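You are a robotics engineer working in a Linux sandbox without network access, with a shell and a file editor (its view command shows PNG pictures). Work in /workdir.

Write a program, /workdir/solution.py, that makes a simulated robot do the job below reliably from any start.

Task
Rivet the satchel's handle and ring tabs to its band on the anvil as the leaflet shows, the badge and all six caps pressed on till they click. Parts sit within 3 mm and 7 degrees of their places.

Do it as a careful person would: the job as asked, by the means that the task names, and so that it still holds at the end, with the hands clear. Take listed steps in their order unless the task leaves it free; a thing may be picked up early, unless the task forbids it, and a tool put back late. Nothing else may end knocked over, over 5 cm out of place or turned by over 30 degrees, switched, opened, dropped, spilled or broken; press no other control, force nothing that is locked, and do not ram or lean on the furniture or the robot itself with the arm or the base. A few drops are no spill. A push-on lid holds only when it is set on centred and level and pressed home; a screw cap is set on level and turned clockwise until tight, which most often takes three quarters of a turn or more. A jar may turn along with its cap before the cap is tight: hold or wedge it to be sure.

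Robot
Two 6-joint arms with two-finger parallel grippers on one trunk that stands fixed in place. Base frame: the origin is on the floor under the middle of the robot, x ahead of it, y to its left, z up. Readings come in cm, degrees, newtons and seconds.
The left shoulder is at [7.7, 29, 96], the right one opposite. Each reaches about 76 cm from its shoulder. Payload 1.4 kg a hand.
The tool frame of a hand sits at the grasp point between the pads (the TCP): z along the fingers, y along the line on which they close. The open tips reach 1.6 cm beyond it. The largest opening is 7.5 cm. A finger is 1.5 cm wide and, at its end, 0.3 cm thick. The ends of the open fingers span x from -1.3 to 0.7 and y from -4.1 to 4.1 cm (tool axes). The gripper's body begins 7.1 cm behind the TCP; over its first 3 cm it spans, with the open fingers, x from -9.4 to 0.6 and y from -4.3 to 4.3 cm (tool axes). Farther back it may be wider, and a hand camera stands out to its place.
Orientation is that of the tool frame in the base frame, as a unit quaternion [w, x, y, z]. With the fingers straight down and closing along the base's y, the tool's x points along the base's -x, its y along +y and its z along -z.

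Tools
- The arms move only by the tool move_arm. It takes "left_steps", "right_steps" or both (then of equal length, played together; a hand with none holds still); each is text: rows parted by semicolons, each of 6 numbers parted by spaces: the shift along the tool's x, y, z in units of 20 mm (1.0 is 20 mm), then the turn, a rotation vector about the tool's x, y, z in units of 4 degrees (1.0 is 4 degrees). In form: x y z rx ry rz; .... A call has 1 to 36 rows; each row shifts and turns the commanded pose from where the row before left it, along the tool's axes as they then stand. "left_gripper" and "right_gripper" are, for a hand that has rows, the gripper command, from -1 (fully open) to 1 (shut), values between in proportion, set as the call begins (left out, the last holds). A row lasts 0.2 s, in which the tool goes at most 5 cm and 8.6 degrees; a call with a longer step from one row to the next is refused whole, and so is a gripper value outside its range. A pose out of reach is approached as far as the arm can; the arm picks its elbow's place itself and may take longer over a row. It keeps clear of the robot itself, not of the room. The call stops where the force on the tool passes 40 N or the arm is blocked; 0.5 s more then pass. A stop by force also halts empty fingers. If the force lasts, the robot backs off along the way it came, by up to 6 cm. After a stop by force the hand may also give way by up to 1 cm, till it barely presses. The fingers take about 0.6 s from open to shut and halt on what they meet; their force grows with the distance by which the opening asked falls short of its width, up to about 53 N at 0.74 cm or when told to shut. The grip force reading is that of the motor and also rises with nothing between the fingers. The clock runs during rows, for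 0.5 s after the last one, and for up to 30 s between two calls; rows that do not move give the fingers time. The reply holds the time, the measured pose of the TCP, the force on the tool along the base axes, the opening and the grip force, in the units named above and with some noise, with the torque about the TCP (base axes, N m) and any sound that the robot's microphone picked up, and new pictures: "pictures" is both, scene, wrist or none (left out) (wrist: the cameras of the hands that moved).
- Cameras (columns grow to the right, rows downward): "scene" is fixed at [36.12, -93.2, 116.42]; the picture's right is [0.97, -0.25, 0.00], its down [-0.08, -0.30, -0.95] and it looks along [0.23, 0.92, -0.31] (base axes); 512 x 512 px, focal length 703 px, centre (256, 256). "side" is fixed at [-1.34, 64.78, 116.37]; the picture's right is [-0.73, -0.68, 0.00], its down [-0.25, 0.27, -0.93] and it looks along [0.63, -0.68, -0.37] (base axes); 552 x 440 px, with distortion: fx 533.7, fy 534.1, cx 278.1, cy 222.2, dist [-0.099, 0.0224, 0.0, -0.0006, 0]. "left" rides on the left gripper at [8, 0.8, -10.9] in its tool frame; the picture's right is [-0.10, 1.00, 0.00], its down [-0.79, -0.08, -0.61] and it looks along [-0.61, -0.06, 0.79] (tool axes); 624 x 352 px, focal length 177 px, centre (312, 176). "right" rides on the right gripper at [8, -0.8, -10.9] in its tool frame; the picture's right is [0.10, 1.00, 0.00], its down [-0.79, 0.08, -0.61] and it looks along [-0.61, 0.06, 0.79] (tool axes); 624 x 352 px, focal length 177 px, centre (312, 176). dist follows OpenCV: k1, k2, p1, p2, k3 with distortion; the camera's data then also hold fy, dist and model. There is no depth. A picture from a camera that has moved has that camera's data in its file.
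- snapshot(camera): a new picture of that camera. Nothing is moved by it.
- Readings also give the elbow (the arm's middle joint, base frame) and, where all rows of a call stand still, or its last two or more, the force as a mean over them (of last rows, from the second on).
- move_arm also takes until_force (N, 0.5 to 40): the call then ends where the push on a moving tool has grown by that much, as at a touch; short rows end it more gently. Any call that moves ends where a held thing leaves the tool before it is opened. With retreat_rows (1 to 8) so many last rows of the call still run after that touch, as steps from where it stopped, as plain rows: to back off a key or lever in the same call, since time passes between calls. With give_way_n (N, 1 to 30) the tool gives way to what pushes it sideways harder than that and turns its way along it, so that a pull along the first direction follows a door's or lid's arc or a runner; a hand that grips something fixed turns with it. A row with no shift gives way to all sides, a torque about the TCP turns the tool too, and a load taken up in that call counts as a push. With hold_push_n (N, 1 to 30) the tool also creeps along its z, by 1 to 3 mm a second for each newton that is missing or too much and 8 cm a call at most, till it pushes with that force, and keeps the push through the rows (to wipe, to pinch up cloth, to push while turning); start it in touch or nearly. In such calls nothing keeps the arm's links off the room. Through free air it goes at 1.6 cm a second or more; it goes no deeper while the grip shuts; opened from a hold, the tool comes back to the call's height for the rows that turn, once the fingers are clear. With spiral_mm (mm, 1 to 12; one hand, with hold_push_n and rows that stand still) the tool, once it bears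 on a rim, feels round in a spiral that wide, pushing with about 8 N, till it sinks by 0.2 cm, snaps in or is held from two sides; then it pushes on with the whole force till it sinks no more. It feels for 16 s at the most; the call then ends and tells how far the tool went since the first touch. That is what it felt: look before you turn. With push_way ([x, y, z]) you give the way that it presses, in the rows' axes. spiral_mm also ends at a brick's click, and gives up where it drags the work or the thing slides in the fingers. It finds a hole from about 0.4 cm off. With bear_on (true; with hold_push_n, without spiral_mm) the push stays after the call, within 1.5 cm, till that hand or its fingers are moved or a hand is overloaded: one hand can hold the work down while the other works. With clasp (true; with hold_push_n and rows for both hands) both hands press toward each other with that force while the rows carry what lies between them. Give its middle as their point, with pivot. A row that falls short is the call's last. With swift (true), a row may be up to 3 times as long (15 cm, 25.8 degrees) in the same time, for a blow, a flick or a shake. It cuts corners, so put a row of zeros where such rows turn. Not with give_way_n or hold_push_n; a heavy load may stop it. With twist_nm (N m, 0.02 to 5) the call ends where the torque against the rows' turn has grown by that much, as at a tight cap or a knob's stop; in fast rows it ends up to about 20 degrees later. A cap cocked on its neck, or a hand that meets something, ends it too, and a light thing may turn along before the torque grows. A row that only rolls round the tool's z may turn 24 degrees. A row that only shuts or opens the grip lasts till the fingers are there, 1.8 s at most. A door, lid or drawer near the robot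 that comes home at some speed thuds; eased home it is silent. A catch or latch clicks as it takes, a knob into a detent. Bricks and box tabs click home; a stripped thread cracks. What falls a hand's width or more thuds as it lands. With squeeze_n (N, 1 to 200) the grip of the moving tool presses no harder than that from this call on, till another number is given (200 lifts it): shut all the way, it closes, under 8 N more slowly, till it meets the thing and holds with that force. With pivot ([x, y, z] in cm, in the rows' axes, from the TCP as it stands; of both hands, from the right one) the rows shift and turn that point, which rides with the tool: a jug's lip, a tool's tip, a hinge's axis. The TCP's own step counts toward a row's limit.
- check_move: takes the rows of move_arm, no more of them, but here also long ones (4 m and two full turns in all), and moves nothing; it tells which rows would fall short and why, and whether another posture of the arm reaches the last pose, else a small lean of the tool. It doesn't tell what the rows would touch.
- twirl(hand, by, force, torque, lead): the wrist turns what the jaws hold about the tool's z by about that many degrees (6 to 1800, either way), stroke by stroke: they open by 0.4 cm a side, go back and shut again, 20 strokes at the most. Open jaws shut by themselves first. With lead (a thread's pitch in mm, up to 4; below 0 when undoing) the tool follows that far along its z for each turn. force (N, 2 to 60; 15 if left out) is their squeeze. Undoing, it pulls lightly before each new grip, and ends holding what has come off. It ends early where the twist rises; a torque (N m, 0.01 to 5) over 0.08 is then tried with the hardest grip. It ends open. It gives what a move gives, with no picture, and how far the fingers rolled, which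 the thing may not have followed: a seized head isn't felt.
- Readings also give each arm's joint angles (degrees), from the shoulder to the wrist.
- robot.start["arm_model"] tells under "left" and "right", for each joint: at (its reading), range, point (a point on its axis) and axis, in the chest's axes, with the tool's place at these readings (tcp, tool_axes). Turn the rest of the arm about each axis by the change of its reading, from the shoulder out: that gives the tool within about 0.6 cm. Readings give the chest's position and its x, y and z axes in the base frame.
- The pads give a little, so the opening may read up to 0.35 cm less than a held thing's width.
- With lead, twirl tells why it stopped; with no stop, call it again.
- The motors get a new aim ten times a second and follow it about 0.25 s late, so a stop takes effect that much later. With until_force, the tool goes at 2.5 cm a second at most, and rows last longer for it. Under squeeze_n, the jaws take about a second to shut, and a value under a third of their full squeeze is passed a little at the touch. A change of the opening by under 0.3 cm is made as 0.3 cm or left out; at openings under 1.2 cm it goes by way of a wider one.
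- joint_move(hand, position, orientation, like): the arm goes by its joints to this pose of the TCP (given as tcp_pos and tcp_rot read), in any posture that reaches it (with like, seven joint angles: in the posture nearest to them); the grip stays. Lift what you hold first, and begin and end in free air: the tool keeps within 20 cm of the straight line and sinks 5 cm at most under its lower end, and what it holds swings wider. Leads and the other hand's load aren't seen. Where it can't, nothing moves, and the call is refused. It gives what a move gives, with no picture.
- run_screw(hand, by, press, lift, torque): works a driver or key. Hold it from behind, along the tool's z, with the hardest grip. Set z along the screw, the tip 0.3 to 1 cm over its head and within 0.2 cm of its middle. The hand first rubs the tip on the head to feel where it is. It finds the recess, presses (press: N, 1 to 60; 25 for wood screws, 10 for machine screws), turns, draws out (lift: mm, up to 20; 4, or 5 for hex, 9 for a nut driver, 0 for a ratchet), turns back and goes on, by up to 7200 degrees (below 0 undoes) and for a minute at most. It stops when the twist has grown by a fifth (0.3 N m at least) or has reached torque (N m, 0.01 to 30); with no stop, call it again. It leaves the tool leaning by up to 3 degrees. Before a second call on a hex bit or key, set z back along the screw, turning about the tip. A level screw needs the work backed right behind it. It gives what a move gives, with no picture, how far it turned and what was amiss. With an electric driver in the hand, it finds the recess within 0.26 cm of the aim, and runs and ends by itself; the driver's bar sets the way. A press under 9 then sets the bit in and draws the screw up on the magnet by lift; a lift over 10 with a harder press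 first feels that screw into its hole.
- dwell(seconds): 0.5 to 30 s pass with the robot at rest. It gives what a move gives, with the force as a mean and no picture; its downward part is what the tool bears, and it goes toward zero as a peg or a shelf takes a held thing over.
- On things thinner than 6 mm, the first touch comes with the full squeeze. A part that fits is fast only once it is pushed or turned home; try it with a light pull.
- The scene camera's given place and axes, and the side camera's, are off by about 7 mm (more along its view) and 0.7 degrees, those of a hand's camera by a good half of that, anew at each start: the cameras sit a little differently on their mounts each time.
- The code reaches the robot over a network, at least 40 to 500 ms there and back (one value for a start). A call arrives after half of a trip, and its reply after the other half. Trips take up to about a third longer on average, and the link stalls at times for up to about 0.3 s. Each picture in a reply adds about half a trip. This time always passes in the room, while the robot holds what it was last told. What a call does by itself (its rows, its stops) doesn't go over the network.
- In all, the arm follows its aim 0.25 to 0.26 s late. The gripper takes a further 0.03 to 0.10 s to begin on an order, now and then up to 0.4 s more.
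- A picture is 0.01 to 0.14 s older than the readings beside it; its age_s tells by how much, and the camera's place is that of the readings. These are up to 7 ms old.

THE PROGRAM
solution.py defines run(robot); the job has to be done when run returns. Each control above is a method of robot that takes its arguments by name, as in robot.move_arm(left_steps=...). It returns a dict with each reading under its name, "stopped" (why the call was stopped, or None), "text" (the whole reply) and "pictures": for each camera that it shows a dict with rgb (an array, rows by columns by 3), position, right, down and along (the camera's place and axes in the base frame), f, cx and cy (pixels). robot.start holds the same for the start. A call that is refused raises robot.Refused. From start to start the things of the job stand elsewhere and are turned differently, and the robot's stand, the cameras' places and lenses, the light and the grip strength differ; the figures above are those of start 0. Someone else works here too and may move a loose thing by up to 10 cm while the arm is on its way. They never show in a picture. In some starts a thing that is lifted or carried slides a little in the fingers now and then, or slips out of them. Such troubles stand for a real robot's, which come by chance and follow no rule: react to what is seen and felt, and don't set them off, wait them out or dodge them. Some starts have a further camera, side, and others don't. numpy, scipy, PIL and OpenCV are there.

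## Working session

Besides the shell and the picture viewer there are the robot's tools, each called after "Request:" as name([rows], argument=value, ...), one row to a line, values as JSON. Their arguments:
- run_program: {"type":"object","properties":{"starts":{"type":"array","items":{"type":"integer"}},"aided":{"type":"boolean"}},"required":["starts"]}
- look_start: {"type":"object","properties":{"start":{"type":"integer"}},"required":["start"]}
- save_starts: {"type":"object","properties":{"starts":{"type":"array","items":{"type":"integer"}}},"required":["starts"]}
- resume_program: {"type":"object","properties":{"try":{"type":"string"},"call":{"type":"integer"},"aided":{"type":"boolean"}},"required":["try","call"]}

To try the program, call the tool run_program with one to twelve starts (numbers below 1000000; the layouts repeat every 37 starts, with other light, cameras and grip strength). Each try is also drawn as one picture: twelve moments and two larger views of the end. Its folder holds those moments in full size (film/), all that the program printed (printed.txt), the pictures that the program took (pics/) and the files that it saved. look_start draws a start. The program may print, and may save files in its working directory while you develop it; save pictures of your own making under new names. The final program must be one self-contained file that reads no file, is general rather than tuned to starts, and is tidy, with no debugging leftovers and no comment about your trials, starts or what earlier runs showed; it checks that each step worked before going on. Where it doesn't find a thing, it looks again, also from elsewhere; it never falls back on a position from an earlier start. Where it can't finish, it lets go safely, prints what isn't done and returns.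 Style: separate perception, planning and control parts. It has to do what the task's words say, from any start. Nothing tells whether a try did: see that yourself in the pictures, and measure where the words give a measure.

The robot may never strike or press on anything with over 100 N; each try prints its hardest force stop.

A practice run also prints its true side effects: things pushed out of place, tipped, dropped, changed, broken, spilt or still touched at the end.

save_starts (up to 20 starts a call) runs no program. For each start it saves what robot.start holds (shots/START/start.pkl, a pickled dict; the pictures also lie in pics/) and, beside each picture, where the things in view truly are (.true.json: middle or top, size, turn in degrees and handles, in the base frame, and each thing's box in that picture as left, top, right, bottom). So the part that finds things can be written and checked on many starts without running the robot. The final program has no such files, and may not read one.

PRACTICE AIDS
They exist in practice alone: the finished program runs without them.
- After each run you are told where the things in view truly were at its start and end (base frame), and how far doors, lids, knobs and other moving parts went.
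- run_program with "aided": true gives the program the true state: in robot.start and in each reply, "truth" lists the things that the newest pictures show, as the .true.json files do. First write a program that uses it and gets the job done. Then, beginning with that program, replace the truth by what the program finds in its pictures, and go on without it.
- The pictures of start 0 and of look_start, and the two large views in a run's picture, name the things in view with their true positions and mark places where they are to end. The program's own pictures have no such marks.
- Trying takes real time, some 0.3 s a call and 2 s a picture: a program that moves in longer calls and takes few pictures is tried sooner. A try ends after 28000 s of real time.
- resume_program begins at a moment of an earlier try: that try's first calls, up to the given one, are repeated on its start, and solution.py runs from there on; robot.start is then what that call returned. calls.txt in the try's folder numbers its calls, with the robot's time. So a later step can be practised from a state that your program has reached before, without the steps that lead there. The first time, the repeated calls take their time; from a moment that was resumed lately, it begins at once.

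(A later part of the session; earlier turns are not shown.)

```bash
cd /workdir && cat src/23_find.py
```

```text
def ramp(values, low, high):
    return np.clip((values - low) / (high - low), 0, 1)


# How much colours, given by their channels, look like a material, from 0 to 1.
MATERIALS = {
    "light": lambda c: ramp(c("grey"), 0, 1.1),
    "gold": lambda c: ramp(c("gold"), 0.08, 0.3),
    "brown": lambda c: ramp(c("gold"), -0.04, -0.15) * ramp(c("grey"), 0.75, 0.55) * ramp(c("red"), 0.03, 0.1),
    "orange": lambda c: ramp(c("red"), 0.16, 0.22) * ramp(c("grey"), 0.45, 0.65),
    "wood": lambda c: ramp(abs(c("red") - 0.13), 0.1, 0.04) * ramp(c("gold"), -0.15, -0.05),
    "green": lambda c: ramp(c("red"), 0.0, -0.12) * ramp(c("gold"), 0.05, 0.2),
    "grey": lambda c: ramp(abs(c("red")), 0.07, 0.03) * ramp(c("grey"), 0.5, 0.75),
}


class Plan:
    """Looks down on the table: the views are laid out on a level of the bench, in cells of a fixed size."""

    def __init__(self, views, bench, screens=(), cell=0.2, low=(-27, -38), high=(30, 54)):
        self.views, self.bench, self.screens, self.cell, self.mosaics = views, bench, screens, cell, {}
        self.grid = np.stack(np.meshgrid(*(np.arange(a, b, cell) for a, b in zip(low, high))), -1)

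    def mosaic(self, material, height):
        """How much each cell looks like the material. Near views count most, and those hardly in
        which a screen may hide the cell."""
        if (material, height) not in self.mosaics:
            points = apply(self.bench, np.dstack([self.grid, np.full(self.grid.shape[:2], height)]))
            total = weights = 0
            for view in self.views:
                pixels, trust = view.project(points), np.full_like(view.clear, 30)
                for body in self.screens:
                    for piece in body.shape.solids:
                        fill(trust, view.project(apply(body.pose, piece.corners)))
                weight = sample(view.clear * trust, pixels, cv2.INTER_NEAREST) * norm(points - view.camera[:3, 3]) ** -3.0
                total = total + weight * MATERIALS[material](functools.partial(channel, view.values("rgb", pixels)))
                weights = weights + weight
            self.mosaics[material, height] = (total / np.maximum(weights, 1e-9)).astype(np.float32)
        return self.mosaics[material, height]

    def is_ours(self, place):
        """Whether a small part at this place belongs to the job, and not to the one beside it."""
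        x, y, _ = apply(inverse(self.bench), place)
        return x > -23 and y < 33

    def peaks(self, material, height, least):
        """The places at this height that look more like the material than those round them, the best first."""
        likeness = cv2.GaussianBlur(self.mosaic(material, height), (0, 0), 0.8)
        tops = (likeness == cv2.dilate(likeness, np.ones((7, 7)))) & (likeness > least)
        cells = self.grid[tops][np.argsort(-likeness[tops])]
        return apply(self.bench, prism(cells, height))

    def kernel(self, yaw, inside, reach):
        """A patch turned by yaw that averages over the cells where inside(along, across) holds."""
        ticks = np.arange(-int(reach / self.cell), int(reach / self.cell) + 1) * self.cell
        turned = (ticks + 1j * ticks[:, None]) * np.exp(-1j * np.radians(yaw))
        patch = inside(turned.real, turned.imag).astype(np.float32)
        return patch / patch.sum()

    def search(self, shape, level, count, known, stands=()):
        """The best (score, pose) pairs for a shape on this level, beside the known bodies and over the stands."""
        terms, yaws, reach = PATTERNS[shape]
        best, best_yaws = -np.inf, 0
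        for yaw in yaws:
            scores = sum(weight * cv2.filter2D(self.mosaic(material, level + height), -1, self.kernel(yaw, inside, reach),
                                               borderType=cv2.BORDER_REPLICATE) for weight, material, height, inside in terms)
            best, best_yaws = np.maximum(best, scores), np.where(scores > best, yaw, best_yaws)
        taken = np.zeros(self.grid.shape[:2], np.uint8)
        for body in known:
            for piece in body.shape.solids:
                corners = apply(inverse(self.bench) @ body.pose, piece.corners)
                fill(taken, (corners[:, :2] - self.grid[0, 0]) / self.cell)
        best, found = best - cv2.dilate(taken, np.ones((9, 9))), []
        for stand in stands:
            best -= norm(self.grid - apply(inverse(self.bench), stand.place)[:2]) > stand.shape.radius
        for _ in range(count):
            cell = np.unravel_index(best.argmax(), best.shape)
            found.append((best[cell], self.bench @ pose((*self.grid[cell], level), best_yaws[cell] * Z)))
            best[norm(self.grid - self.grid[cell]) < 2.5] = -np.inf
        return found


def box(half_length, half_width, x=0.0, y=0.0):
    return lambda along, across: (abs(along - x) < half_length) & (abs(across - y) < half_width)


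def rim(inner, outer):
    return lambda along, across: box(*outer)(along, across) & ~box(*inner)(along, across)


def mirrored(inside):
    return lambda along, across: inside(abs(along), abs(across))


def round_posts(inner, outer):
    def inside(along, across):
        distance = np.hypot(abs(along[..., None] - POST_PLACES).min(-1), across)
        return (inner <= distance) & (distance < outer)
    return inside


# What each kind of thing looks like from above: its terms, each a weight, a material, a height
# and a region; the yaws at which it may stand; and how far the terms reach.
PATTERNS = {
    ANVIL: ([(1, "light", 2.6, box(13.5, 0.9)), (-2, "light", 0.8, rim((14.2, 1.3), (15, 2.9))),
             (1, "light", 0.8, rim((15.3, 3.3), (16.3, 4.3)))], np.arange(20, 161, 2), 17),
    BLOCK: ([(1, "wood", 1.2, box(5.8, 7.8)), (-1, "wood", 1.2, rim((6.3, 8.3), (8, 10)))], np.arange(0, 180, 3), 13),
    BAND: ([(1, "orange", 0.3, box(14, 1.8)), (-1, "orange", 0.3, rim((14.4, 2.2), (15.6, 3.2)))],
           np.arange(-90, 90, 2), 16),
    STRIP: ([(-1, "light", 0.15, round_posts(0, 0.25)), (1, "light", 0.15, round_posts(0.45, 1.0)),
             (0.4, "grey", 0.15, box(13, 1.2)), (-0.3, "grey", 0.15, mirrored(box(8, 0.3, 0, 1.9)))],
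            np.arange(-90, 90, 1.5), 14),
    HANDLE: ([(0.7, "brown", 0.3, mirrored(box(2.2, 1.0, 8.2))), (0.3, "brown", 4.6, box(2, 0.6)),
              (-0.7, "brown", 0.3, mirrored(lambda a, b: (a > 7) & rim((10.9, 1.5), (11.8, 2.4))(a, b)))],
             np.arange(0, 180, 3), 12.5),
    TAB: ([(0.6, "brown", 0.3, box(0.9, 0.9, 0.1)), (0.3, "gold", 2.7, box(0.2, 0.7, 1.6)),
           (0.3, "gold", 1.4, lambda a, b: box(0.2, 0.2, 1.6, 1.35)(a, abs(b))),
           (-0.6, "brown", 0.3, lambda a, b: (a < 0.8) & rim((1.2, 1.3), (1.8, 1.9))(a, b))], np.arange(0, 360, 10), 2.7),
    BADGE: ([(0.5, "green", 0.75, box(0.55, 0.25)), (0.5, "gold", 0.6, mirrored(box(0.3, 0.35, 1.4))),
             (-0.5, "gold", 0.6, rim((2.1, 1.1), (2.5, 1.7)))], np.arange(0, 180, 7.5), 3.1),
}


def refine(body, views, blockers=(), reaches=(3, 2, 1.5)):
    """Fits the body's pose to its outlines; returns the share of them that was found in place."""
    for reach in reaches:
        sightings = [trace(view, body, reach, blockers) for view in views]
        adjust(sightings, [body], tolerance=reach / 2.5)
    return match_of(sightings)


def refine_from(starts, body, views, blockers, spread, enough=0.75):
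    """Fits the body's pose from each of the starts until one matches well; keeps the best."""
    best = (-1, None)
    for start in starts:
        body.pose = start
        body.expect(spread)
        best = max(best, (refine(body, views, blockers, (4, 3, 2, 1.5, 1.5)), body.pose), key=lambda pair: pair[0])
        if best[0] > enough:
            break
    body.pose = best[1]
    return best[0]


def likely_poses(body, views, blockers, poses, axes, count=3):
    """Yields those of the poses, each shifted by up to 1.2 cm along two axes, that suit the views best."""
    shifts = np.array(list(itertools.product(np.arange(-12, 13) / 10, repeat=2))) @ axes
    scores, shown = np.zeros((2, len(poses), len(shifts)))
    for view in views:
        placed = outer_frame(view, body)
        inward = inverse(view.camera) @ placed @ inverse(body.pose)
        offsets = shifts @ inward[:3, :3].T
        for look, points, _, normals in outline_samples(view, body, blockers, spacing=2 + body.shape.radius / 4):
            steps = normals * np.maximum(0.06 * view.scale(apply(placed, points)), 1)[:, None]
            for k, each in enumerate(poses):
                pixels = view.pixels(apply(inward @ each, points) + offsets[:, None])
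                inside, outside = (view.values(look.channel, pixels + k * steps, look.stitched) for k in (-1, 1))
                clear = sample(view.clear, pixels, cv2.INTER_NEAREST)
                scores[k] += np.sum(np.sqrt(ramp(contrast(look, inside, outside), 0.02, 0.3)) * clear, 1)
                shown[k] += clear.sum(1)
    scores = scores / np.maximum(shown, 0.7 * shown.max() + 1) - 0.03 * norm(shifts)
    for _ in range(count):
        k, j = np.unravel_index(scores.argmax(), scores.shape)
        scores[max(k - 2, 0):k + 3, norm(shifts - shifts[j]) < 0.35] = -np.inf
        yield shifted(poses[k], shifts[j])


def refit(body, match_at, poses, axes, views, blockers, doubt):
    """Fits the body's pose from where it was, or from a likely pose if that matches better by
    more than the doubt; returns the match."""
    start = body.pose
    fits = [(match_at(start), body.pose)]
    if fits[0][0] < 1 - doubt:
        body.pose = start
        fits += [(match_at(each), body.pose) for each in list(likely_poses(body, views[:2], blockers, poses, axes))]
    match, body.pose = max(fits, key=lambda fit: fit[0] + doubt * (fit is fits[0]))
    body.fits = [round(float(f[0]), 2) for f in fits]  #D
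    return match


def doubles(body, others):
    """Whether a post or cap has been fitted onto another one."""
    return body.shape in ROUND and any(
        other is not body and other.shape in ROUND and norm(other.middle - body.middle) < 0.6 for other in others)


def refind(body, views, blockers):
    """Fits the pose of a standing part anew, also if it has been nudged; returns how well that matches."""
    spins = body.shape in ROUND and tilt_of(body.pose) % 140 < 40
    sweep = 0 if spins else min(50 / body.shape.radius, 20)

    def match_at(start):
        body.pose = start
        body.expect((0.15, 0.15, 0.1 if body.shape in ROUND else 0.02, 0, 0, sweep / 6))
        match = refine(body, views, blockers, (4, 3, 2, 1.5)) * (not doubles(body, blockers))
        return min(match, 0.2 + least_match([trace(view, body, 1.5, blockers) for view in views], body))

    poses = [nudged(body.pose, np.r_[0 * Z, turn * Z]) for turn in np.unique(np.linspace(-sweep, sweep, 15))]
    return refit(body, match_at, poses, np.array([X, Y]), views, blockers, 0.1)


PINCH = pose((0.1, 0, FINGER_END - 0.6))  # about where the pads hold a part


def track_shutting(body, view, blockers):
    """Fits the pose of a part that the fingers have just pushed into line, and that still stands."""
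    if body.shape in ROUND:
        body.expect((0.1, 0.03, 0.06, 1, 2, 0))
    else:
        up = view.fingers[2, :3]
        ahead = unit(np.cross(Y, up))
        body.expect((0.1, 0.05, 0.01, 3 if body.shape in TALL else 0.3, 0.05, 1),
                    frame(PINCH[:3, 3], ahead, np.cross(up, ahead), up))
    refine(body, [view], blockers, (6, 4, 3, 2, 1.5) if body.shape in TALL else (3, 2, 1.5))


def track(body, view, blockers, first):
    """Fits the pose of a held part, also if it has turned between the fingers; it cannot have slid
    far from its first pose without dropping."""
    def slide():
        return apply(body.pose @ inverse(first), PINCH[:3, 3]) - PINCH[:3, 3]

    def match_at(start):
        body.pose = start
        body.expect((0.1, 0.03, 0.06, 1, 2, 0) if body.shape in ROUND else
                    (0.04, 0.02, 0.02, 1.5 if body.shape in TALL else 0.3, 1.5, 0.3), None if body.shape in ROUND else PINCH)
        return refine(body, [view], blockers, (3, 2, 1.5)) - 0.3 * max(norm(slide()) - 0.3, 0)

    if body.shape in ROUND:
        start, match = body.pose, match_of([trace(view, body, 1.5, blockers)])
        body.fits = [round(float(match), 2), round(float(match_at(start)), 2)]  #D
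        if match_at(start) < max(match + 0.3, 0.75):
            body.pose = start
        return
    turns = np.linspace(-1, 1, 21) * min(130 / body.shape.radius, 30)
    poses = [PINCH @ pose(turn=turn * Y) @ inverse(PINCH) @ shifted(body.pose, -slide()) for turn in turns]
    refit(body, match_at, poses, 0.6 * np.array([X, Z]), [view], blockers, 0.25)


def best_views(views, place, blockers, count, radius=0.55):
    """The views that show most of a small thing at this place, and largest."""
    probes = place + radius * np.array([X, -X, Y, -Y, Z, 0 * Z])
    merits = [np.mean(view.shows(probes) & ~hidden(view, probes, blockers)) ** 3 * view.scale(place)
              if view.shows(place) else 0 for view in views]
    return [views[i] for i in np.argsort(merits)[::-1][:count] if merits[i] > 0.3 * max(merits)]


BORE_PROBES = np.array([prism(circle(0.42), 0), prism(circle(0.1), 0)])


def silhouette(view, body):
    """The pixels round a small body, and how much of each it covers."""
    middle = apply(body.pose, body.shape.middle)
    half = int(min(1.25 * view.scale(middle) * norm(view.rays(view.project(middle))) + 3, 60))
    corner = np.round(view.project(middle)) - half
    drawn = np.zeros((8 * half, 8 * half), np.uint8)
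    for piece in body.shape.solids:
        fill(drawn, (view.project(apply(body.pose, piece.corners)) - corner + 0.5) * 4 - 0.5, 255)
    drawn = cv2.resize(drawn.astype(np.float32) / 255, None, None, 0.25, 0.25, cv2.INTER_AREA)
    return np.dstack(np.meshgrid(*[np.arange(2 * half)] * 2)) + corner, cv2.GaussianBlur(drawn, (0, 0), 0.8)


def bore_shows(view, cap):
    """How well a view should show a cap's bore, from 0 to 1."""
    facing = -unit(view.camera[:3, 3] - cap.place) @ cap.pose[:3, 2]
    return ramp(facing, 0.3, 0.55) * ramp(view.scale(cap.place), 6, 12) * view.shows(apply(cap.pose, BORE_PROBES)).all()


def bore_darkness(view, cap, shift):
    """How much darker than most of the rim round it a cap's bore is."""
    rim, bore = view.values("grey", view.project(apply(cap.pose, BORE_PROBES)) + shift)
    return 1 - bore.min() / max(np.percentile(rim, 20), 0.05)


def gold_match(body, views, play=0.25):
    """How well a gold body explains the gold round it, from about 1 down; each view may be off by the play."""
    misfit = total = 1e-6
    evidence = 0
    for view in views:
        pixels, drawn = silhouette(view, body)
        near, shift = cv2.dilate(drawn, np.ones((5, 5))) > 0.02, np.zeros(2)
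        limit = play * view.scale(body.place)
        for step in (1, 1, 0):
            usable = sample(view.clear, pixels + shift) * near
            gold = ramp(view.values("gold", pixels + shift), 0.05, 0.43)
            seen, modelled = (np.tensordot(usable * each + 1e-9, pixels) / np.sum(usable * each + 1e-9)
                              for each in (gold, drawn))
            shift = np.clip(shift + step * (seen - modelled), -limit, limit)
        misfit, total = misfit + np.sum(usable * (gold - drawn) ** 2), total + np.sum(usable * drawn ** 2)
        sharpness = body.shape is CAP and bore_shows(view, body)
        if sharpness:
            evidence += sharpness * np.clip(0.6 * (bore_darkness(view, body, shift) - 0.1 - 0.16 * sharpness), -0.08, 0.12)
    return 1 - misfit / total + np.clip(evidence, -0.15, 0.15)


# Each way that a post or cap can rest: the turn of its axis from upright, the height of its
# origin, and the point of its axis that looks like its middle.
RESTS = [(POST, 0, 0.0, 0.45), (POST, 106, 0.53, 0.5), (CAP, 0, 0.0, 0.45), (CAP, 90, 0.6, 0.45),
         (CAP, 180, 0.95, 0.45)]


def identify(place, level, views, blockers, rests=RESTS):
    """The post or cap, resting on this level, that best explains the gold at this place."""
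    best = (-np.inf, None)
    for shape, tilt, height, middle in rests:
        options = []
        for yaw in np.arange(0, 360, 22.5) if tilt % 180 else [0]:
            guess = pose(turn=yaw * Z) @ pose(turn=tilt * Y)
            guess[:3, 3] = *(place - middle * guess[:3, 2])[:2], level + height
            options.append(Body(shape, guess, (1, 1, 0.03, 0, 0, 20 * (tilt % 180 > 0))))
        body = max(options, key=lambda option: gold_match(option, views))
        refine(body, views, blockers, (2, 1.5, 1.5))
        best = max(best, (gold_match(body, views) - 0.015 * (tilt > 0), body), key=lambda pair: pair[0])
    return best


def reidentify(body, views, blockers, supports):
    """What a post or cap turns out to be in these views, and how well that explains them."""
    lowest, under = apply(body.pose, body.shape.corners)[:, 2].min(), level_at(body.middle, supports)
    level = under if -0.1 < lowest - under < 0.7 else lowest
    return identify(triangulate(views, np.r_[apply(body.pose, 0.45 * Z)[:2], level + 0.45]), level, views, blockers)


def level_at(place, supports):
    """The height of the top of whatever lies under this place."""
    level = TABLE
    for body in supports:
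        inward = inverse(body.pose)
        for piece in body.shape.solids:
            start, end = apply(inward, [(*place[:2], TABLE + 10), (*place[:2], TABLE)])
            level = max(level, TABLE + 10 * (1 - piece.crossed(start, end[None], 0)[0]))
    return TABLE + ANVIL_PLATE if abs(level - TABLE - 0.58) < 0.05 else level


def find_rivets(plan, supports, blockers, known):
    """The posts and caps that the plan shows besides the known ones; the surest first."""
    options = []
    for height in (0, 1.0, 2.1, 2.85):
        for place in plan.peaks("gold", height + 0.45, 0.22):
            levels = (level_at(place + step, supports) for step in 0.45 * np.array([0 * X, X, -X, Y, -Y]))
            level = next((level for level in levels if abs(level - TABLE - height) < 0.45), None)
            place[2] = (level or 0) + 0.45
            if level is None or not plan.is_ours(place) or any(
                    body.shape.distance(apply(inverse(body.pose), [place])) < 0.35 for body in (*known, *blockers)):
                continue
            seeing = best_views(plan.views, place, blockers, 6)
            if len(seeing) > 1:
                place = triangulate(seeing, place)
                if np.percentile([view.values("gold", view.project(place)) for view in seeing], 30) > 0.14:
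                    options.append(identify(place, level, seeing, blockers))
    found = []
    for score, body in sorted(options, key=lambda pair: -pair[0]):
        if score > 0.45 and all(norm((body.middle - other.middle)[:2]) > 0.95 for other in (*known, *found)):
            body.certainty = score
            found.append(body)
    print('rivets', [describe((b.certainty, b)) for b in found])  #D
    return found


def triangulate(views, place):
    """Moves a place on its level to the middle of the gold that the views show round it."""
    ticks = np.linspace(-0.8, 0.8, 17)
    around = np.dstack([*np.meshgrid(ticks, ticks), np.zeros((17, 17))]).reshape(-1, 3)
    for _ in range(2):
        gold = np.mean([np.clip(view.values("gold", view.project(place + around)), 0, 0.4)
                        for view in views], 0)
        weight = np.maximum(gold - 0.5 * gold.max(), 0) + 1e-9
        place = place + weight @ around / weight.sum()
    return place
```

```bash
cd /workdir && cat src/24_scene.py src/25_scene.py src/26_survey.py
```

```text
def fit_fingers(eye, views):
    """Finds where the fingers are in the camera's axes, from their dark outlines."""
    fingers = Body(None, np.eye(4), [0.4] * 3 + [0.25] * 3)
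    fingers.holder = eye
    for reach in (10, 6, 3, 2, 1.5):
        sightings = []
        for view in views:
            view.clear = np.ones_like(view.clear)
            fingers.shape = Shape("fingers", [Piece(solid, DARK) for solid in finger_solids(view.opening)[:4]])
            sightings.append(trace(view, fingers, reach))
            sightings[-1].noise = np.where(sightings[-1].points[:, 2] > -3, sightings[-1].noise, np.inf)
        adjust(sightings, [fingers], tolerance=reach / 2.5)
    eye.grip = eye.grip @ fingers.pose
    for view in views:
        view.update()
        view.balance()


class Scene:
    """What is known to be where: fixtures, loose parts, and the parts already in their places."""

    def __init__(self):
        self.anvil = None
        self.fixtures, self.loose, self.placed = [], [], []
        self.hints = []  # places where a missing part may be
        self.ghosts = {}  # posts and caps that a close look has not borne out, with their scores

    @property
    def bench(self):
        """The frame of the table: under the anvil's middle, x away from the front edge, y along the anvil."""
        return self.anvil.pose @ pose(turn=-90 * Z)

    def bodies(self, *excepted):
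        return [body for body in self.fixtures + self.loose + self.placed if body not in excepted]

    def standing(self, *excepted):
        return [body for body in self.bodies(*excepted) if body.holder is None]

    def supports(self):
        """The things on which a small part may lie."""
        return [self.anvil] + [body for body in self.standing() if body.shape in (BLOCK, RACK, STRIP, BAND)]

    def top(self):
        """The height that nothing on the table reaches, also if a large part has gone astray."""
        return max(TABLE + (8 if self.lacks_tall() else 4), *(body.top for body in self.standing()))

    def lacks_tall(self):
        return any(self.missing(shape) for shape in (HANDLE, STRIP, BAND))

    def count(self, *shapes):
        return sum(body.shape in shapes for body in self.loose + self.placed)

    def missing(self, shape):
        return max(LARGE_PARTS.get(shape, [len(POST_PLACES)])[0] - self.count(shape), 0)

    def complete(self):
        return not any(self.missing(shape) for shape in (*LARGE_PARTS, *ROUND))

    def doubtful(self):
        """The posts and caps that need a close look: all but the clear, upright posts."""
        return [body for body in self.loose if body.certainty < (
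            0.8 if body.shape is POST and tilt_of(body.pose) < 35 and self.count(POST) <= len(POST_PLACES) else np.inf)]

    def forget(self, body):
        for bodies in (self.loose, self.placed):
            if body in bodies:
                bodies.remove(body)

    def on_anvil(self, along=0.0, height=0.0, yaw=0.0):
        return self.anvil.pose @ pose((along, 0, ANVIL_TOP + height), yaw * Z)


class Watch:
    """The views of one approach, fitted together with everything that they show."""

    def __init__(self, scene, unsure=()):
        self.scene, self.views, self.sightings = scene, [], []
        self.free = scene.standing(scene.anvil, *unsure)
        for body in self.free:
            body.expect((0.12, 0.12, 0, 0, 0, 0 if body.shape in ROUND else 0.4))

    def add(self, view):
        blockers = self.scene.bodies()
        shown = [self.scene.anvil] + [
            body for body in self.free if body.holder is None and (
                body.shape.radius > 5 or view.shows(body.place) and view.scale(body.place) > 5.5)]
        self.views.append(view)
        for reach in (3, 2, 1.5):
            fresh = [trace(view, body, reach, blockers) for body in shown]
            fresh = [s for s in fresh if np.isfinite(s.noise).sum() > max(0.4 * len(s.points), 2)]
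            shown = [sighting.body for sighting in fresh]
            seen = [body for body in self.free if any(s.body is body for s in self.sightings + fresh)]
            adjust(self.sightings + fresh, seen, self.views, tolerance=reach / 2.5)
        self.sightings += fresh
        for body in seen:
            if body not in self.scene.placed:
                body.pose = body.guess
        return view


FLAT = (1, 1, 0, 0, 0, 4)  # the spread of a thing that stands on a known level

# How many there are of each of the larger parts, and the levels on which to look for them,
# each with the thing that can hold a part there.
ON_TABLE, ON_BLOCK, ON_RACK = (0, None), (BLOCK_TOP, BLOCK), (RACK_TOP, RACK)
LARGE_PARTS = {BAND: (1, [ON_RACK, ON_TABLE, ON_BLOCK]), STRIP: (1, [ON_RACK, ON_TABLE, ON_BLOCK]),
               HANDLE: (1, [ON_TABLE]), BADGE: (1, [(STAND_TOP, STAND), ON_TABLE, (ANVIL_TOP + 0.45, BAND)]),
               TAB: (2, [ON_TABLE, ON_BLOCK])}

# The least sum of pattern score and outline match at which a thing counts as found.
MERITS = {ANVIL: 1.0, BLOCK: 1.2, BAND: 1.3, STRIP: 1.1, HANDLE: 1.0, BADGE: 1.3, TAB: 1.1}


def fit_fallen_badge(badge, views, blockers):
    """Fits the pose of a badge that leans on its pins or lies on its edge or face; returns how well that matches."""
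    views = best_views(views, badge.middle, blockers, 5)
    if len(views) < 2:
        return 0
    starts = [badge.pose @ shifted(resting(BADGE, pose(turn=roll * X)), rise * Z)
              for rise in (0, 0.45) for roll in (19, -19, 90, -90, 180)]
    badge.shape = OUTLINED_BADGE
    match = refine_from(starts, badge, views, blockers, (1, 1, 0.3, 8, 8, 8), 0.88)
    badge.shape = BADGE
    return match


def find_large(plan, shape, levels, scene):
    """The thing of this shape that the plan shows best, besides the known ones; None if there is none."""
    for level, holder in levels:
        stands = [body for body in scene.fixtures + scene.placed if body.shape is holder]
        if holder in (BLOCK, BAND) and not stands:
            continue
        known = [body for body in scene.standing(*scene.fixtures) if body.top > TABLE + level + 0.1]
        merits = {}
        for score, guess in plan.search(shape, level, 3, known, stands):
            if score > 0.2 and (shape is not BADGE or plan.is_ours(guess[:3, 3])):
                body = Body(shape, guess, FLAT)
                if shape is BADGE and holder is not STAND:
                    merits[body] = 0.5 + fit_fallen_badge(body, plan.views, scene.bodies())
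                else:
                    merits[body] = score + refine(body, plan.views, scene.bodies(), (4, 3, 2))
        print('  cand', shape.name, level, [(b.place[:2].round(), round(float(m), 2)) for b, m in merits.items()])  #D
        if merits and max(merits.values()) > MERITS[shape]:
            return max(merits, key=merits.get)
        scene.hints += [body.place for body in merits if merits[body] > MERITS[shape] - 0.15]
    return None


def find_stand(body, views, scene):
    """Adds the rack or stand on which a part was found, if it is not known yet."""
    shape, height, sides = {BADGE: (STAND, STAND_TOP, [0]), BAND: (RACK, RACK_TOP, [-3.25, 3.25])}[body.shape]
    if body.place[2] > TABLE + 1 and all(other.shape is not shape for other in scene.fixtures):
        stands = [Body(shape, body.pose @ pose((0, side, -height)), FLAT) for side in sides]
        scene.fixtures.append(max(stands, key=lambda stand: refine(stand, views, scene.bodies(), (4, 3, 2))))


def find_missing_parts(scene, plan):
    for shape, (_, levels) in LARGE_PARTS.items():
        for _ in range(scene.missing(shape)):
            for body in filter(None, [find_large(plan, shape, levels, scene)]):
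                scene.loose.append(body)
                if shape in (BADGE, BAND):
                    find_stand(body, plan.views, scene)


def find_missing_rivets(scene, plan):
    missing = scene.missing(POST) + scene.missing(CAP)
    if missing:
        known = [body for body in (*scene.standing(), *scene.ghosts) if body.shape in ROUND]
        blockers = [body for body in scene.standing() if body.shape not in ROUND]
        scene.loose += find_rivets(plan, scene.supports(), blockers, known)[:missing]


def calibrate_on(bodies, views, blockers, reaches, marks=(), spots=()):
    """Fits the eyes' errors, the views and the bodies together."""
    eyes = list({view.eye: 0 for view in views})
    for reach in reaches:
        outlines = [trace(view, body, reach, blockers, noise=1) for view in views for body in bodies
                    if body.shape.radius > 5 or view.shows(body.place) and view.scale(body.place) > 6]
        adjust([*spots, *outlines], [*bodies, *marks], views, eyes, tolerance=reach / 3)


def read_scene(views):
    """Calibrates the eyes on the views of a first survey, and finds the larger things on the table."""
    scene = Scene()
    for eye in {view.eye: 0 for view in views}:
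        fit_fingers(eye, [view for view in views if view.eye is eye])
    marks, spots = calibrate_on_spots(views)
    scene.anvil = find_large(Plan(views, pose(TABLE * Z), (), 0.25, (22, -36), (76, 42)), ANVIL, [ON_TABLE], scene)
    if scene.anvil is None:
        raise Trouble("the anvil is not to be seen")
    scene.fixtures.append(scene.anvil)
    for view in views:
        view.eye.bench = scene.bench
        view.balance()
    calibrate_on([scene.anvil], views, [], (3, 2, 1.5), marks, spots)
    plan = Plan(views, scene.bench, [scene.anvil])
    scene.fixtures += filter(None, [find_large(plan, BLOCK, [ON_TABLE], scene)])
    find_missing_parts(scene, plan)
    calibrate_on([body for body in scene.bodies() if body.shape.radius > 5 and body.shape is not RACK],
                 views, scene.bodies(), (2, 1.5), marks, spots)
    for body in scene.loose:
        refine(body, views, scene.bodies(), (2, 1.5))
    return scene


def recalibrate(scene, views):
    """Improves the eyes' errors with everything that has been found since the first survey."""
    bodies = [body for body in scene.bodies() if body.shape not in (RACK, STAND) and tilt_of(body.pose) < 5]
    for body in bodies:
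        body.expect((1, 1, 0, 0, 0, 0 if body.shape in ROUND else 4))
    calibrate_on(bodies, views, scene.bodies(), (2, 1.5))


# How far a part that was put in its place may be from there: across, up and tilted.
LEEWAY = {POST: (0.25, 0.3, 8.5), CAP: (0.25, 0.2, 14), BADGE: (0.27, 0.15, 8), TAB: (0.25, 0.3, 7),
          STRIP: (0.5, 0.55, 8), BAND: (0.4, 0.45, 6), HANDLE: (0.4, 0.45, 6)}
YAW_LEEWAY = 4.5


def measure(body, home, views, blockers):
    """Fits the pose of a part that should be at home; tells whether it is there at all."""
    tilt = {POST: 15, CAP: 10, BADGE: 10, TAB: 5}.get(body.shape, 3)
    spread = (0.3, 0.3, 0.1 if body.shape is POST else 0.3, tilt, tilt, 0 if body.shape in ROUND else tilt)
    match = refine_from([shifted(home, height * Z) for height in (0, 0.5, 1.0)], body, views, blockers, spread, 0.6)
    body.match = match  #D
    doubtful = body.shape is BADGE or body.shape is POST and not sits_well(body, home, [0 * Z])
    return match > (0.62 if body.shape is BADGE else 0.5 if doubtful else 0.33)


def sits_well(body, home, ends):
    """Whether a part is near enough to its home, also at these ends of it."""
    across, up, tilt = LEEWAY[body.shape]
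    misses = apply(body.pose, ends) - apply(home, ends)
    return (norm(misses[:, :2]).max() < across and misses[:, 2].max() < up and tilt_of(body.pose) < tilt
            and (body.shape in ROUND or abs(twist_between(home, body.pose)[5]) < YAW_LEEWAY))


def measure_level(body, home, views, blockers):
    """Fits the pose of a part that is known to have the height and tilt of its home, if it shows well."""
    body.pose = levelled(body.pose, home)
    body.expect((0.2, 0.2, 0, 0, 0, 0 if body.shape in ROUND else 2))
    if refine(body, views, blockers, (2, 1.5)) < 0.35:
        body.pose = body.guess


def measure_swivel(body, home, views, blockers):
    """Fits the pose of a part that is fast at the origin of its home, and returns how far it is turned from that."""
    starts = [home @ pose(turn=yaw * Z) for yaw in (0, -10, 10, -20, 20, -32, 32, -45, 45)]
    body.match = refine_from(starts, body, views, blockers, (0.1, 0.1, 0.1, 2, 2, 5), 0.8)  #D
    refine_from(starts, body, views, blockers, (0.1, 0.1, 0.1, 2, 2, 5), 0.8)
    return abs(twist_between(home, body.pose)[5])


def gleams(post, views):
    """Whether the upper half of a standing post is gold in all the views that show it well."""
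    shaft = post.place + np.outer(np.linspace(0.65, 1.25, 5), Z)
    for view in views:
        if view.shows(shaft).all() and view.scale(post.place) > 8:
            asides = np.outer(np.linspace(-0.25, 0.25, 11), unit(np.cross(post.place - view.camera[:3, 3], Z)))
            print('  gleam %.2f' % view.values("gold", view.project(shaft + asides[:, None])).mean(1).max(), end='')  #D
            if view.values("gold", view.project(shaft + asides[:, None])).mean(1).max() < 0.2:
                return False
    return True
```

```bash
cd /workdir && cat src/22_parts.py src/40_arm.py; cat dev/harness.py | head -80; cat dev/dbg.py
```

```text
# The things of the job, each with its origin in the middle of its underside.
POST_PLACES = np.array([-12.1, -9.6, -7.5, 7.5, 9.6, 12.1])  # along the anvil
ANVIL_PLATE, ANVIL_TOP, BLOCK_TOP, RACK_TOP, STAND_TOP = 0.8, 2.6, 1.2, 2.0, 1.4
DIMPLE_DEPTH, POST_HEAD, POST_LENGTH, PIN_LENGTH = 0.2, 0.15, 1.55, 0.3
STRIP_THICKNESS, BAND_THICKNESS, FOOT_THICKNESS = 0.15, 0.3, 0.35
RING = 1.58  # from a tab's hole, which is its origin, to its ring

ANVIL = Shape("anvil", [
    Piece(prism(rectangle(14.87, 3.19, 0.1), 0, 0.6), DARK),
    Piece(prism(rectangle(14.09, 1.12), 0.6, 2.5)),
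    Piece(prism(rectangle(14.09, 1.12, 0.15), 2.5), LIGHT, solid=False),
    *(Piece(prism(circle(0.36, x, y), 0.9), LIGHT, solid=False) for x in (-13.6, 13.6) for y in (-2.2, 2.2))])
BLOCK = Shape("rivet block", [Piece(prism(rectangle(6, 8, 0.2), 0, BLOCK_TOP), RED)])
RACK = Shape("rack", [
    Piece(prism(rectangle(8.9, 6.5), 0, 0.55), RED),
    *(Piece(prism(rectangle(0.45, 6.2) + (x, 0), 0.55, RACK_TOP), ANY) for x in (-5.55, 5.55))])
STAND = Shape("badge stand", [
    Piece(prism(rectangle(2.41, 1.81), 0, 0.37), RED), Piece(prism(rectangle(0.6, 0.5), 0.37, STAND_TOP))])
STRIP = Shape("strip", [
    Piece(prism(rectangle(13.4, 1.39, 0.6), 0, STRIP_THICKNESS), ANY),
    *holes(POST_PLACES, 0.285, STRIP_THICKNESS, ANY)])
BAND = Shape("band", [
    Piece(prism(rectangle(14.2, 2.03, 1.05), 0, BAND_THICKNESS), TAN),
    *holes(POST_PLACES, 0.28, BAND_THICKNESS, DARK), *holes((-1.1, 1.1), 0.2, BAND_THICKNESS, DARK)])
BADGE = Shape("badge", [
    Piece(np.vstack([prism(circle(1, count=24) * (1.98, 0.89), 0, 0.38), prism(circle(1, count=24) * (1.7, 0.7), 0.55)])),
    Piece(prism(circle(1, count=4) * (1.33, 0.525), 0.56), DARK, solid=False),
    *(Piece(prism(circle(0.12, x, count=6), -PIN_LENGTH, 0)) for x in (-1.1, 1.1))])
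# The badge's brass mirrors the band, so that its outline is of use only where nothing better shows.
OUTLINED_BADGE = Shape("badge", [Piece(BADGE.pieces[0].corners, GOLD), *BADGE.pieces[1:]])
POST = Shape("post", [
    Piece(turned((0.53, 0), (0.53, POST_HEAD)), GOLD),
    Piece(turned((0.18, 0.05), (0.18, 1.36), (0.11, POST_LENGTH)), GOLD)])
CAP = Shape("cap", [Piece(turned((0.57, 0), (0.57, 0.65), (0.48, 0.8), (0.3, 0.89), (0.05, 0.93)), GOLD)])
ROUND = (POST, CAP)


def handle_pieces():
    run = np.linspace(-1, 1, 15)
    swell = np.cos(run * np.pi / 2)
    path = np.c_[6.26 * run + 0.49 * np.sin(run * np.pi), 4.46 * swell]
    feet = [Piece(prism(rectangle(2.49, 1.17, 0.6) + (x, 0), 0, FOOT_THICKNESS), BROWN) for x in (-8.09, 8.09)]
    return [*feet, *holes(POST_PLACES[1:5], 0.28, FOOT_THICKNESS, ANY), *tube(path, 0.475 + 0.385 * swell, BROWN)]


def tab_pieces():
    bow = np.radians(np.linspace(0, 180, 9))
    path = np.vstack([(1.33, 0.41), np.c_[1.33 * np.cos(bow), 1.53 + 1.3 * np.sin(bow)], (-1.33, 0.41)])
    ring = [Piece(apply(pose(RING * X, 90 * Z), piece.corners), GOLD) for piece in tube(path, [0.17] * 11, GOLD)]
    roll = Piece(apply(pose((RING, 0, 0.43), 90 * X), prism(circle(0.43), -1, 1)), BROWN)
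    plate = Piece(prism(rectangle(1.26, 1.0, 0.4) + (0.34, 0), 0, FOOT_THICKNESS), BROWN)
    return [plate, *holes([0], 0.28, FOOT_THICKNESS, ANY), roll, *ring]


TALL = HANDLE, TAB = Shape("handle", handle_pieces()), Shape("ring tab", tab_pieces())


@functools.cache
def gripper(opening, with_camera=True):
    """The gripper in the tool frame."""
    body = list(itertools.product((-9.4, 1.0), (-4.6, 4.6), (-7.1, -16)))
    camera = list(itertools.product((7.6, 10.0), (-2.0, 2.0), (-10.4, -13.6)))
    return Shape("gripper", [Piece(corners) for corners in finger_solids(opening) + [body] + [camera] * with_camera])


def filled(hand):
    """A gripper with the room between its fingers counted as part of it."""
    *fingers, body, camera = hand.pieces
    return Shape(hand.name, [Piece(np.vstack([a.corners, b.corners])) for a, b in zip(fingers[::2], fingers[1::2])]
                 + [body, camera])


LOOKING = 5.0  # the opening of a hand that only looks
LOOKING_HAND = filled(gripper(LOOKING))


# =============================================================================================
# Control
# =============================================================================================


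class Arm:
    """Moves one arm. Targets are true poses of the fingers; aims are poses as the motors read them."""

    COMPLIANCE = np.array([0.65, 0.65, 0.67, 4.9, 4.7, 4.7])  # degrees per N m
    BACKLASH = np.array([0.11, 0, 0, 0, 0, 0])  # of the joints that no weight holds to one side

    def __init__(self, robot, hand):
        self.robot, self.hand = robot, hand
        self.eye = Eye(hand, robot.start)
        self.kinematics = self.eye.kinematics
        self.drift = np.zeros(6)  # the slack of the joints in the latest picture
        self.joints = self.kinematics.joints(read_tool(robot.start, hand))
        self.snaps = 0
        self.note(robot.start)
        self.aim = self.kinematics.tool(self.joints)
        self.lead = np.eye(4)  # from the aim, as it is counted here, to what the motors are really told

    def note(self, reply):
        self.reply = reply
        motors = self.kinematics.joints(read_tool(reply, self.hand))
        self.eye.lash = np.clip(self.joints - motors, -self.BACKLASH, self.BACKLASH)
        self.joints = motors + self.eye.lash
        self.opening = reply[self.hand + "_grip_width"]
        self.force = np.array(reply.get(self.hand + "_mean force", reply[self.hand + "_ft_force"]))
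        self.snaps += any(line.startswith("heard") and ("snap" in line or "click" in line)
                          for line in reply.get("text", "").splitlines())

    @property
    def fingers(self):
        return self.eye.fingers(self.joints + self.drift)

    def command(self, target):
        """The aim at which an arm without friction would have its fingers at the target."""
        return self.kinematics.tool(self.eye.joints_for(target) - self.drift)

    def row(self, aim):
        """The row that takes the aim there, rounded as the robot rounds it."""
        step = inverse(self.aim) @ aim
        shift, turn = step[:3, 3].round(2), turn_of(step).round(2)
        if max(norm(shift), norm(turn)) < 0.025:
            return "0 0 0 0 0 0"
        self.aim = self.aim @ pose(shift, turn)
        return " ".join("%g" % value for value in np.r_[shift / 2, turn / 4])

    def play(self, aims, rest=2, opening=None, look=False, **options):
        """Plays the aims, one a row, and rests for some rows; tells whether all were played."""
        aims = [*aims, *[aims[-1] if aims else self.aim] * rest]
        if opening is not None:
            options[self.hand + "_gripper"] = float(np.clip(1 - opening / 3.75, -1, 1))
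        for first in range(0, len(aims), 36):
            if look and first + 36 >= len(aims):
                options["pictures"] = "wrist"
            start = self.aim
            options[self.hand + "_steps"] = ";".join(self.row(aim) for aim in aims[first:first + 36])
            try:
                self.note(self.robot.move_arm(**options))
            except self.robot.Refused as refusal:
                self.aim = start
                raise Trouble("a move was refused: %s" % refusal)
            if self.reply["stopped"] or "out of reach" in self.reply["text"]:
                self.aim = self.kinematics.tool(self.joints)
                if self.reply["stopped"]:  # the motors are now told just this pose
                    self.aim = inverse(self.lead) @ self.aim
                return False
        return True

    def recount(self, twist):
        """Counts the aim as lying elsewhere by this twist, so that later moves end less far by it."""
        aim = nudged(self.aim, twist)
        self.lead, self.aim = self.lead @ self.aim @ inverse(aim), aim

    def follow(self, gain):
        """Counts the aim as being nearer to where the arm is, so that later moves make up for its lag."""
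        self.recount(gain * twist_between(self.aim, self.kinematics.tool(self.joints)))

    def line(self, start, end, pace=1.0):
        """Aims that lead from start to end in a straight line; pace is in cm a row."""
        twist = twist_between(start, end)
        count = int(max(norm(twist[:3]) / pace, norm(twist[3:]) / 7.5)) + 1
        return [nudged(start, twist * (k + 1) / count) for k in range(count)]

    def raised(self, aim, floor, corners):
        """The aim lifted until these corners of the tool frame are above the floor, drawn in if
        that is out of reach, and kept off the trunk."""
        lowest = apply(self.eye.fingers(self.kinematics.joints(aim)), corners)[:, 2].min()
        aim = shifted(aim, max(floor - lowest, 0) * Z)
        inward = unit((self.kinematics.base - aim[:3, 3]) * [1, 1, 0])
        for _ in range(40):
            if self.kinematics.joints(aim)[2] < 30:
                aim = shifted(aim, 0.25 * inward)
            elif self.kinematics.trunk_gap(aim) < 2:
                aim = shifted(aim, (0.25, 0, 0.15))
            else:
                break
        return aim

    def route(self, start, end, floor, corners):
        """Aims that lead up, across with all joints turning evenly, and down."""
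        twist = twist_between(start, end)
        if norm(twist[:2]) < 1.5 and norm(twist[3:]) < 8:
            return self.line(start, end)
        first, last = self.kinematics.joints(start), self.kinematics.joints(end)
        count = int(max(norm(twist[:3]) / 3, norm(twist[3:]) / 6, abs(last - first).max() / 6)) + 2
        across = [self.raised(self.kinematics.tool(joints), floor, corners) for joints in np.linspace(first, last, count)]
        aims = self.line(start, across[0], 2.0) + across[:1]
        for aim in across[1:] + across[-1:]:
            aims += self.line(aims[-1], aim, 4.5)
        return aims + self.line(aims[-1], end, 1.5)

    def travel(self, target, floor, corners, **options):
        """Goes to the target by way of the floor; the fingers open or shut only once they are up there."""
        up = self.raised(self.aim, floor, corners)
        if abs(options.get("opening", self.opening) - self.opening) > 0.5 and up[2, 3] > self.aim[2, 3] + 1:
            self.play(self.line(self.aim, up, 2.0), rest=0)
        if not self.play(self.route(self.aim, self.command(target), floor, corners), **options):
            print('TRAVEL', said(self))  #D
            raise Trouble("the %s arm was stopped on its way" % self.hand)

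    def can_travel(self, targets, floor, corners):
        """Whether the robot would let the arm travel to these targets, one after the other."""
        start, rows = self.aim, []
        for target in targets:
            aims = self.route(self.aim, self.command(target), floor, corners)
            rows += [self.row(aims[k]) for k in np.unique(np.linspace(0, len(aims) - 1, 14).round().astype(int))]
        self.aim = start
        text = self.robot.check_move(**{self.hand + "_steps": ";".join(rows)})["text"]
        if "short" in text: print('  refused', self.hand, text[:150])  #D
        return "short" not in text

    def reach(self, target, gain=0.0, pace=0.5, **options):
        """Goes straight to the target, making up for this share of the present lag."""
        self.follow(gain)
        return self.play(self.line(self.aim, self.command(target), pace), **options)

    def settle(self, target, across, height=0.08, tries=8):
        """Shifts about until the fingertips are near their place at the target, or meet something;
        returns how far they are from there."""
        for attempt in range(tries + 1):
            error = apply(self.fingers, FINGER_END * Z) - apply(target, FINGER_END * Z)
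            slack = 1 + 0.1 * attempt
            near = norm(error[:2]) < across * slack and abs(error[2]) < height * slack
            if near or attempt == tries or norm(self.force) > 7:
                return norm(error)
            self.reach(target, 0.5)

    def lift(self, height):
        """Goes up, and also forward if the trunk is in the way."""
        if not self.play(self.line(self.aim, shifted(self.aim, height * Z), 0.5)) and "body" in self.reply["text"]:
            self.play(self.line(self.aim, shifted(self.aim, (5, 0, height)), 0.5))

    def grip(self, opening, squeeze=200, **options):
        """Shuts or opens the fingers and gives them time."""
        self.play([], rest=8 if opening == 0 else 4, opening=opening, squeeze_n=squeeze, **options)

    def pushing(self, target, point, force):
        """The aim at which the fingers stay at the target while they push down on a point."""
        joints = self.eye.joints_for(target) - self.drift
        _, axes, pivots = self.kinematics.chain(joints)
        torques = np.cross(axes, point - self.eye.errors[16:] - pivots) @ (-0.01 * force * Z)
        return self.kinematics.tool(joints + self.COMPLIANCE * torques)

    def touch(self, target, point, force, clear=0.3, **options):
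        """Hops onto the target and leans lightly on a point there. The aim hops much higher than
        the fingers do, as friction holds them back both ways. Tells whether that went smoothly."""
        top, above, down = (self.command(shifted(target, height * Z)) for height in (clear + 1.1, clear, 0))
        rise = shifted(self.aim, max(top[2, 3] - self.aim[2, 3], 0) * Z)
        return self.play([*self.line(self.aim, rise, 0.8), *self.line(rise, top, 0.5), *self.line(top, above, 0.6),
                          *self.line(above, down, 0.2), *self.line(down, self.pushing(target, point, force), 0.3)],
                         **options)

    def press(self, target, point, force):
        """Leans on a point, pushes briefly with this force and eases off; tells whether it snapped."""
        snaps, aims = self.snaps, [self.aim]
        for each in (*np.arange(3, min(force, 20), 3), force, force, force / 2, force / 4, 2):
            aims += self.line(aims[-1], self.pushing(target, point, each), 3.5)
        self.play(aims[1:], squeeze_n=200)
        print('   press', force, self.fingers[:3, 3] - target[:3, 3], self.force, said(self))  #D
        return self.snaps > snaps

    def allow_for(self, error):
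        """Makes later moves end less far by this twist, as far as it is level and small."""
        limits = np.array([0.2, 0.2, 0, 0, 0, 0.6])
        self.recount(np.clip(error, -limits, limits))

    def view(self):
        if self.hand not in self.reply["pictures"]:
            self.play([], rest=1, look=True)
        return View(self.eye, self.reply)

# ---- dev harness ----
import pickle as _pk, os as _os, time as _time, traceback as _tb, glob as _glob
np.set_printoptions(precision=2,suppress=True,linewidth=200)
LIMIT=1400
class Recorder:
    def __init__(s, robot, n0=0):
        s.r = robot; s.start = robot.start; s.Refused = robot.Refused; s.n=n0
    def __getattr__(s, name):
        if name.startswith('__'): raise AttributeError(name)
        f = getattr(s.r, name)
        def call(**k):
            s.n+=1
            if s.n==LIMIT: raise RuntimeError('call limit')
            o = f(**k)
            with open('log.txt','a') as g: _b.print('##',s.n,name,{a:b for a,b in k.items() if 'steps' not in a},'\n'+o['text'],file=g)
            for l in o['text'].split('\n'):
                if l.startswith('heard'): print('    HEARD',l,'call',s.n)
            return o
        return call
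def _shapes(): return {k:v for k,v in globals().items() if isinstance(v,Shape) and k.isupper()}
class _P(_pk.Pickler):
    def persistent_id(s,o):
        if isinstance(o,Shape):
            for k,v in _shapes().items():
                if v is o: return ('shape',k)
        if isinstance(o,type) and globals().get(o.__name__) is o and o.__module__==Eye.__module__: return ('class',o.__name__)
        if isinstance(o,Recorder): return ('robot',)
        if isinstance(o,np.ndarray) and o.shape[:2]==(352,624):
            if o.dtype!=np.uint8: return ('none',)
            return ('png',id(o),cv2.imencode('.png',o)[1].tobytes())
        if isinstance(o,np.ndarray) and o.size>300000: return ('none',)
def dump(obj,f): _P(open(f,'wb')).dump(obj)
def load(f,robot=None):
    class U(_pk.Unpickler):
        def persistent_load(s,p):
            if p[0] in('shape','class'): return globals()[p[1]]
            if p[0]=='png': return cv2.imdecode(np.frombuffer(p[2],np.uint8),-1)
            return robot if p[0]=='robot' else None
    return U(open(f,'rb')).load()

def resume(robot,f):
    robot=Recorder(robot); S=load('/workdir/runs/'+f,robot); robot.n=S['n']; return robot,S
def reaching(arm,place,tilt,roll=0): return pointing(place,heading(np.asarray(place)-arm.kinematics.base),tilt)@pose(turn=roll*Z)
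def tips(F,x=0.0,h=0.0): return F@pose((-x,0,-(FINGER_END-h)))
def said(a): return [l for l in a.reply['text'].split('\n') if not l.startswith(('left','right','chest','time','stops so')) or 'reach' in l]
import builtins as _b
def dprint(*a,**k):
    with open('dev.txt','a') as f: _b.print(*a,file=f,**k)

def keep(view,hands):
    VV[:]=[view]; _os.makedirs('v',exist_ok=True)
    dump(dict(v=view,sc=hands.scene,held=hands.held,truth=hands.arm.reply.get('truth')),'v/%04d.pkl'%hands.arm.robot.n)
cv2.setNumThreads(1)
print=dprint; VV=[]
T0=_time.time()
_TN={'post':'rivet post','cap':'rivet cap','strip':'stiffening strip','band':'leather band','handle':'leather handle','ring tab':'ring tab','badge':'oval badge'}
def _truth(a,b,near):
    L=[t for t in a.reply.get('truth',[]) if t['name']==_TN[b.shape.name]]
    return min(L,key=lambda t:norm(np.array(t['centre'])-near)) if L else None
def TR(a,b):
    P=b.pose if b.holder is None else a.fingers@b.pose; t=_truth(a,b,P[:3,3])
    return t and 'T %s y%d t%d'%(t['centre'],t['yaw'],t['tilt'])
def terr(a,b,v):
    P=outer_frame(v,b); m=apply(P,b.shape.middle); t=_truth(a,b,m)
    return t and 'T-est %s t%d/%d'%(np.array(t['centre'])-m,t['tilt'],tilt_of(P))
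def describe(p): return '%s %s t%d %.2f'%(p[1].shape.name,p[1].place.round(1),tilt_of(p[1].pose),p[0])
def plan_text(b,t):
    G=t.start@t.grasp.fingers; E=t.goal@t.grasp.fingers
    return '%s %s->%s %s cost %.1f tilt %.0f->%.0f az %.0f->%.0f at %s'%(b.shape.name,b.place.round(1),t.goal[:3,3].round(1),t.eye.hand,t.cost,angle_between(G[:3,2],-Z),angle_between(E[:3,2],-Z),wrap(heading(G[:3,1])-90),wrap(heading(E[:3,1])-90),t.grasp.point_in_part.round(1))
def stock(job):
    print('STOCK',*['%s(%.1f,%.1f,%.1f%s)'%(b.shape.name,*b.place,' t%d'%tilt_of(b.pose) if tilt_of(b.pose)>5 else '') for b in job.scene.loose])

def DEV_TURN(job,slot):
    if not _os.path.exists('/workdir/tmp/TURN'): return
    tab=slot.part; home=slot.home(job.scene,tab.pose)
    try:
        measure_swivel(tab,home,job.look_at([slot]),job.scene.bodies()); print('DEVTURN before',twist_between(home,tab.pose),TR(job.hands.arm,tab))
        g=[x for x in grasps_of(TAB) if (x.width<1)==(slot.along>0)]
        t=job.hands.first_possible(job.planner.transfers(tab.pose,[home@pose(turn=16*Z)],g,job.scene.standing(tab)))
        print('PLAN devturn',plan_text(tab,t)); job.hands.swivel(tab,t)
    except Exception: print(_tb.format_exc())
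```

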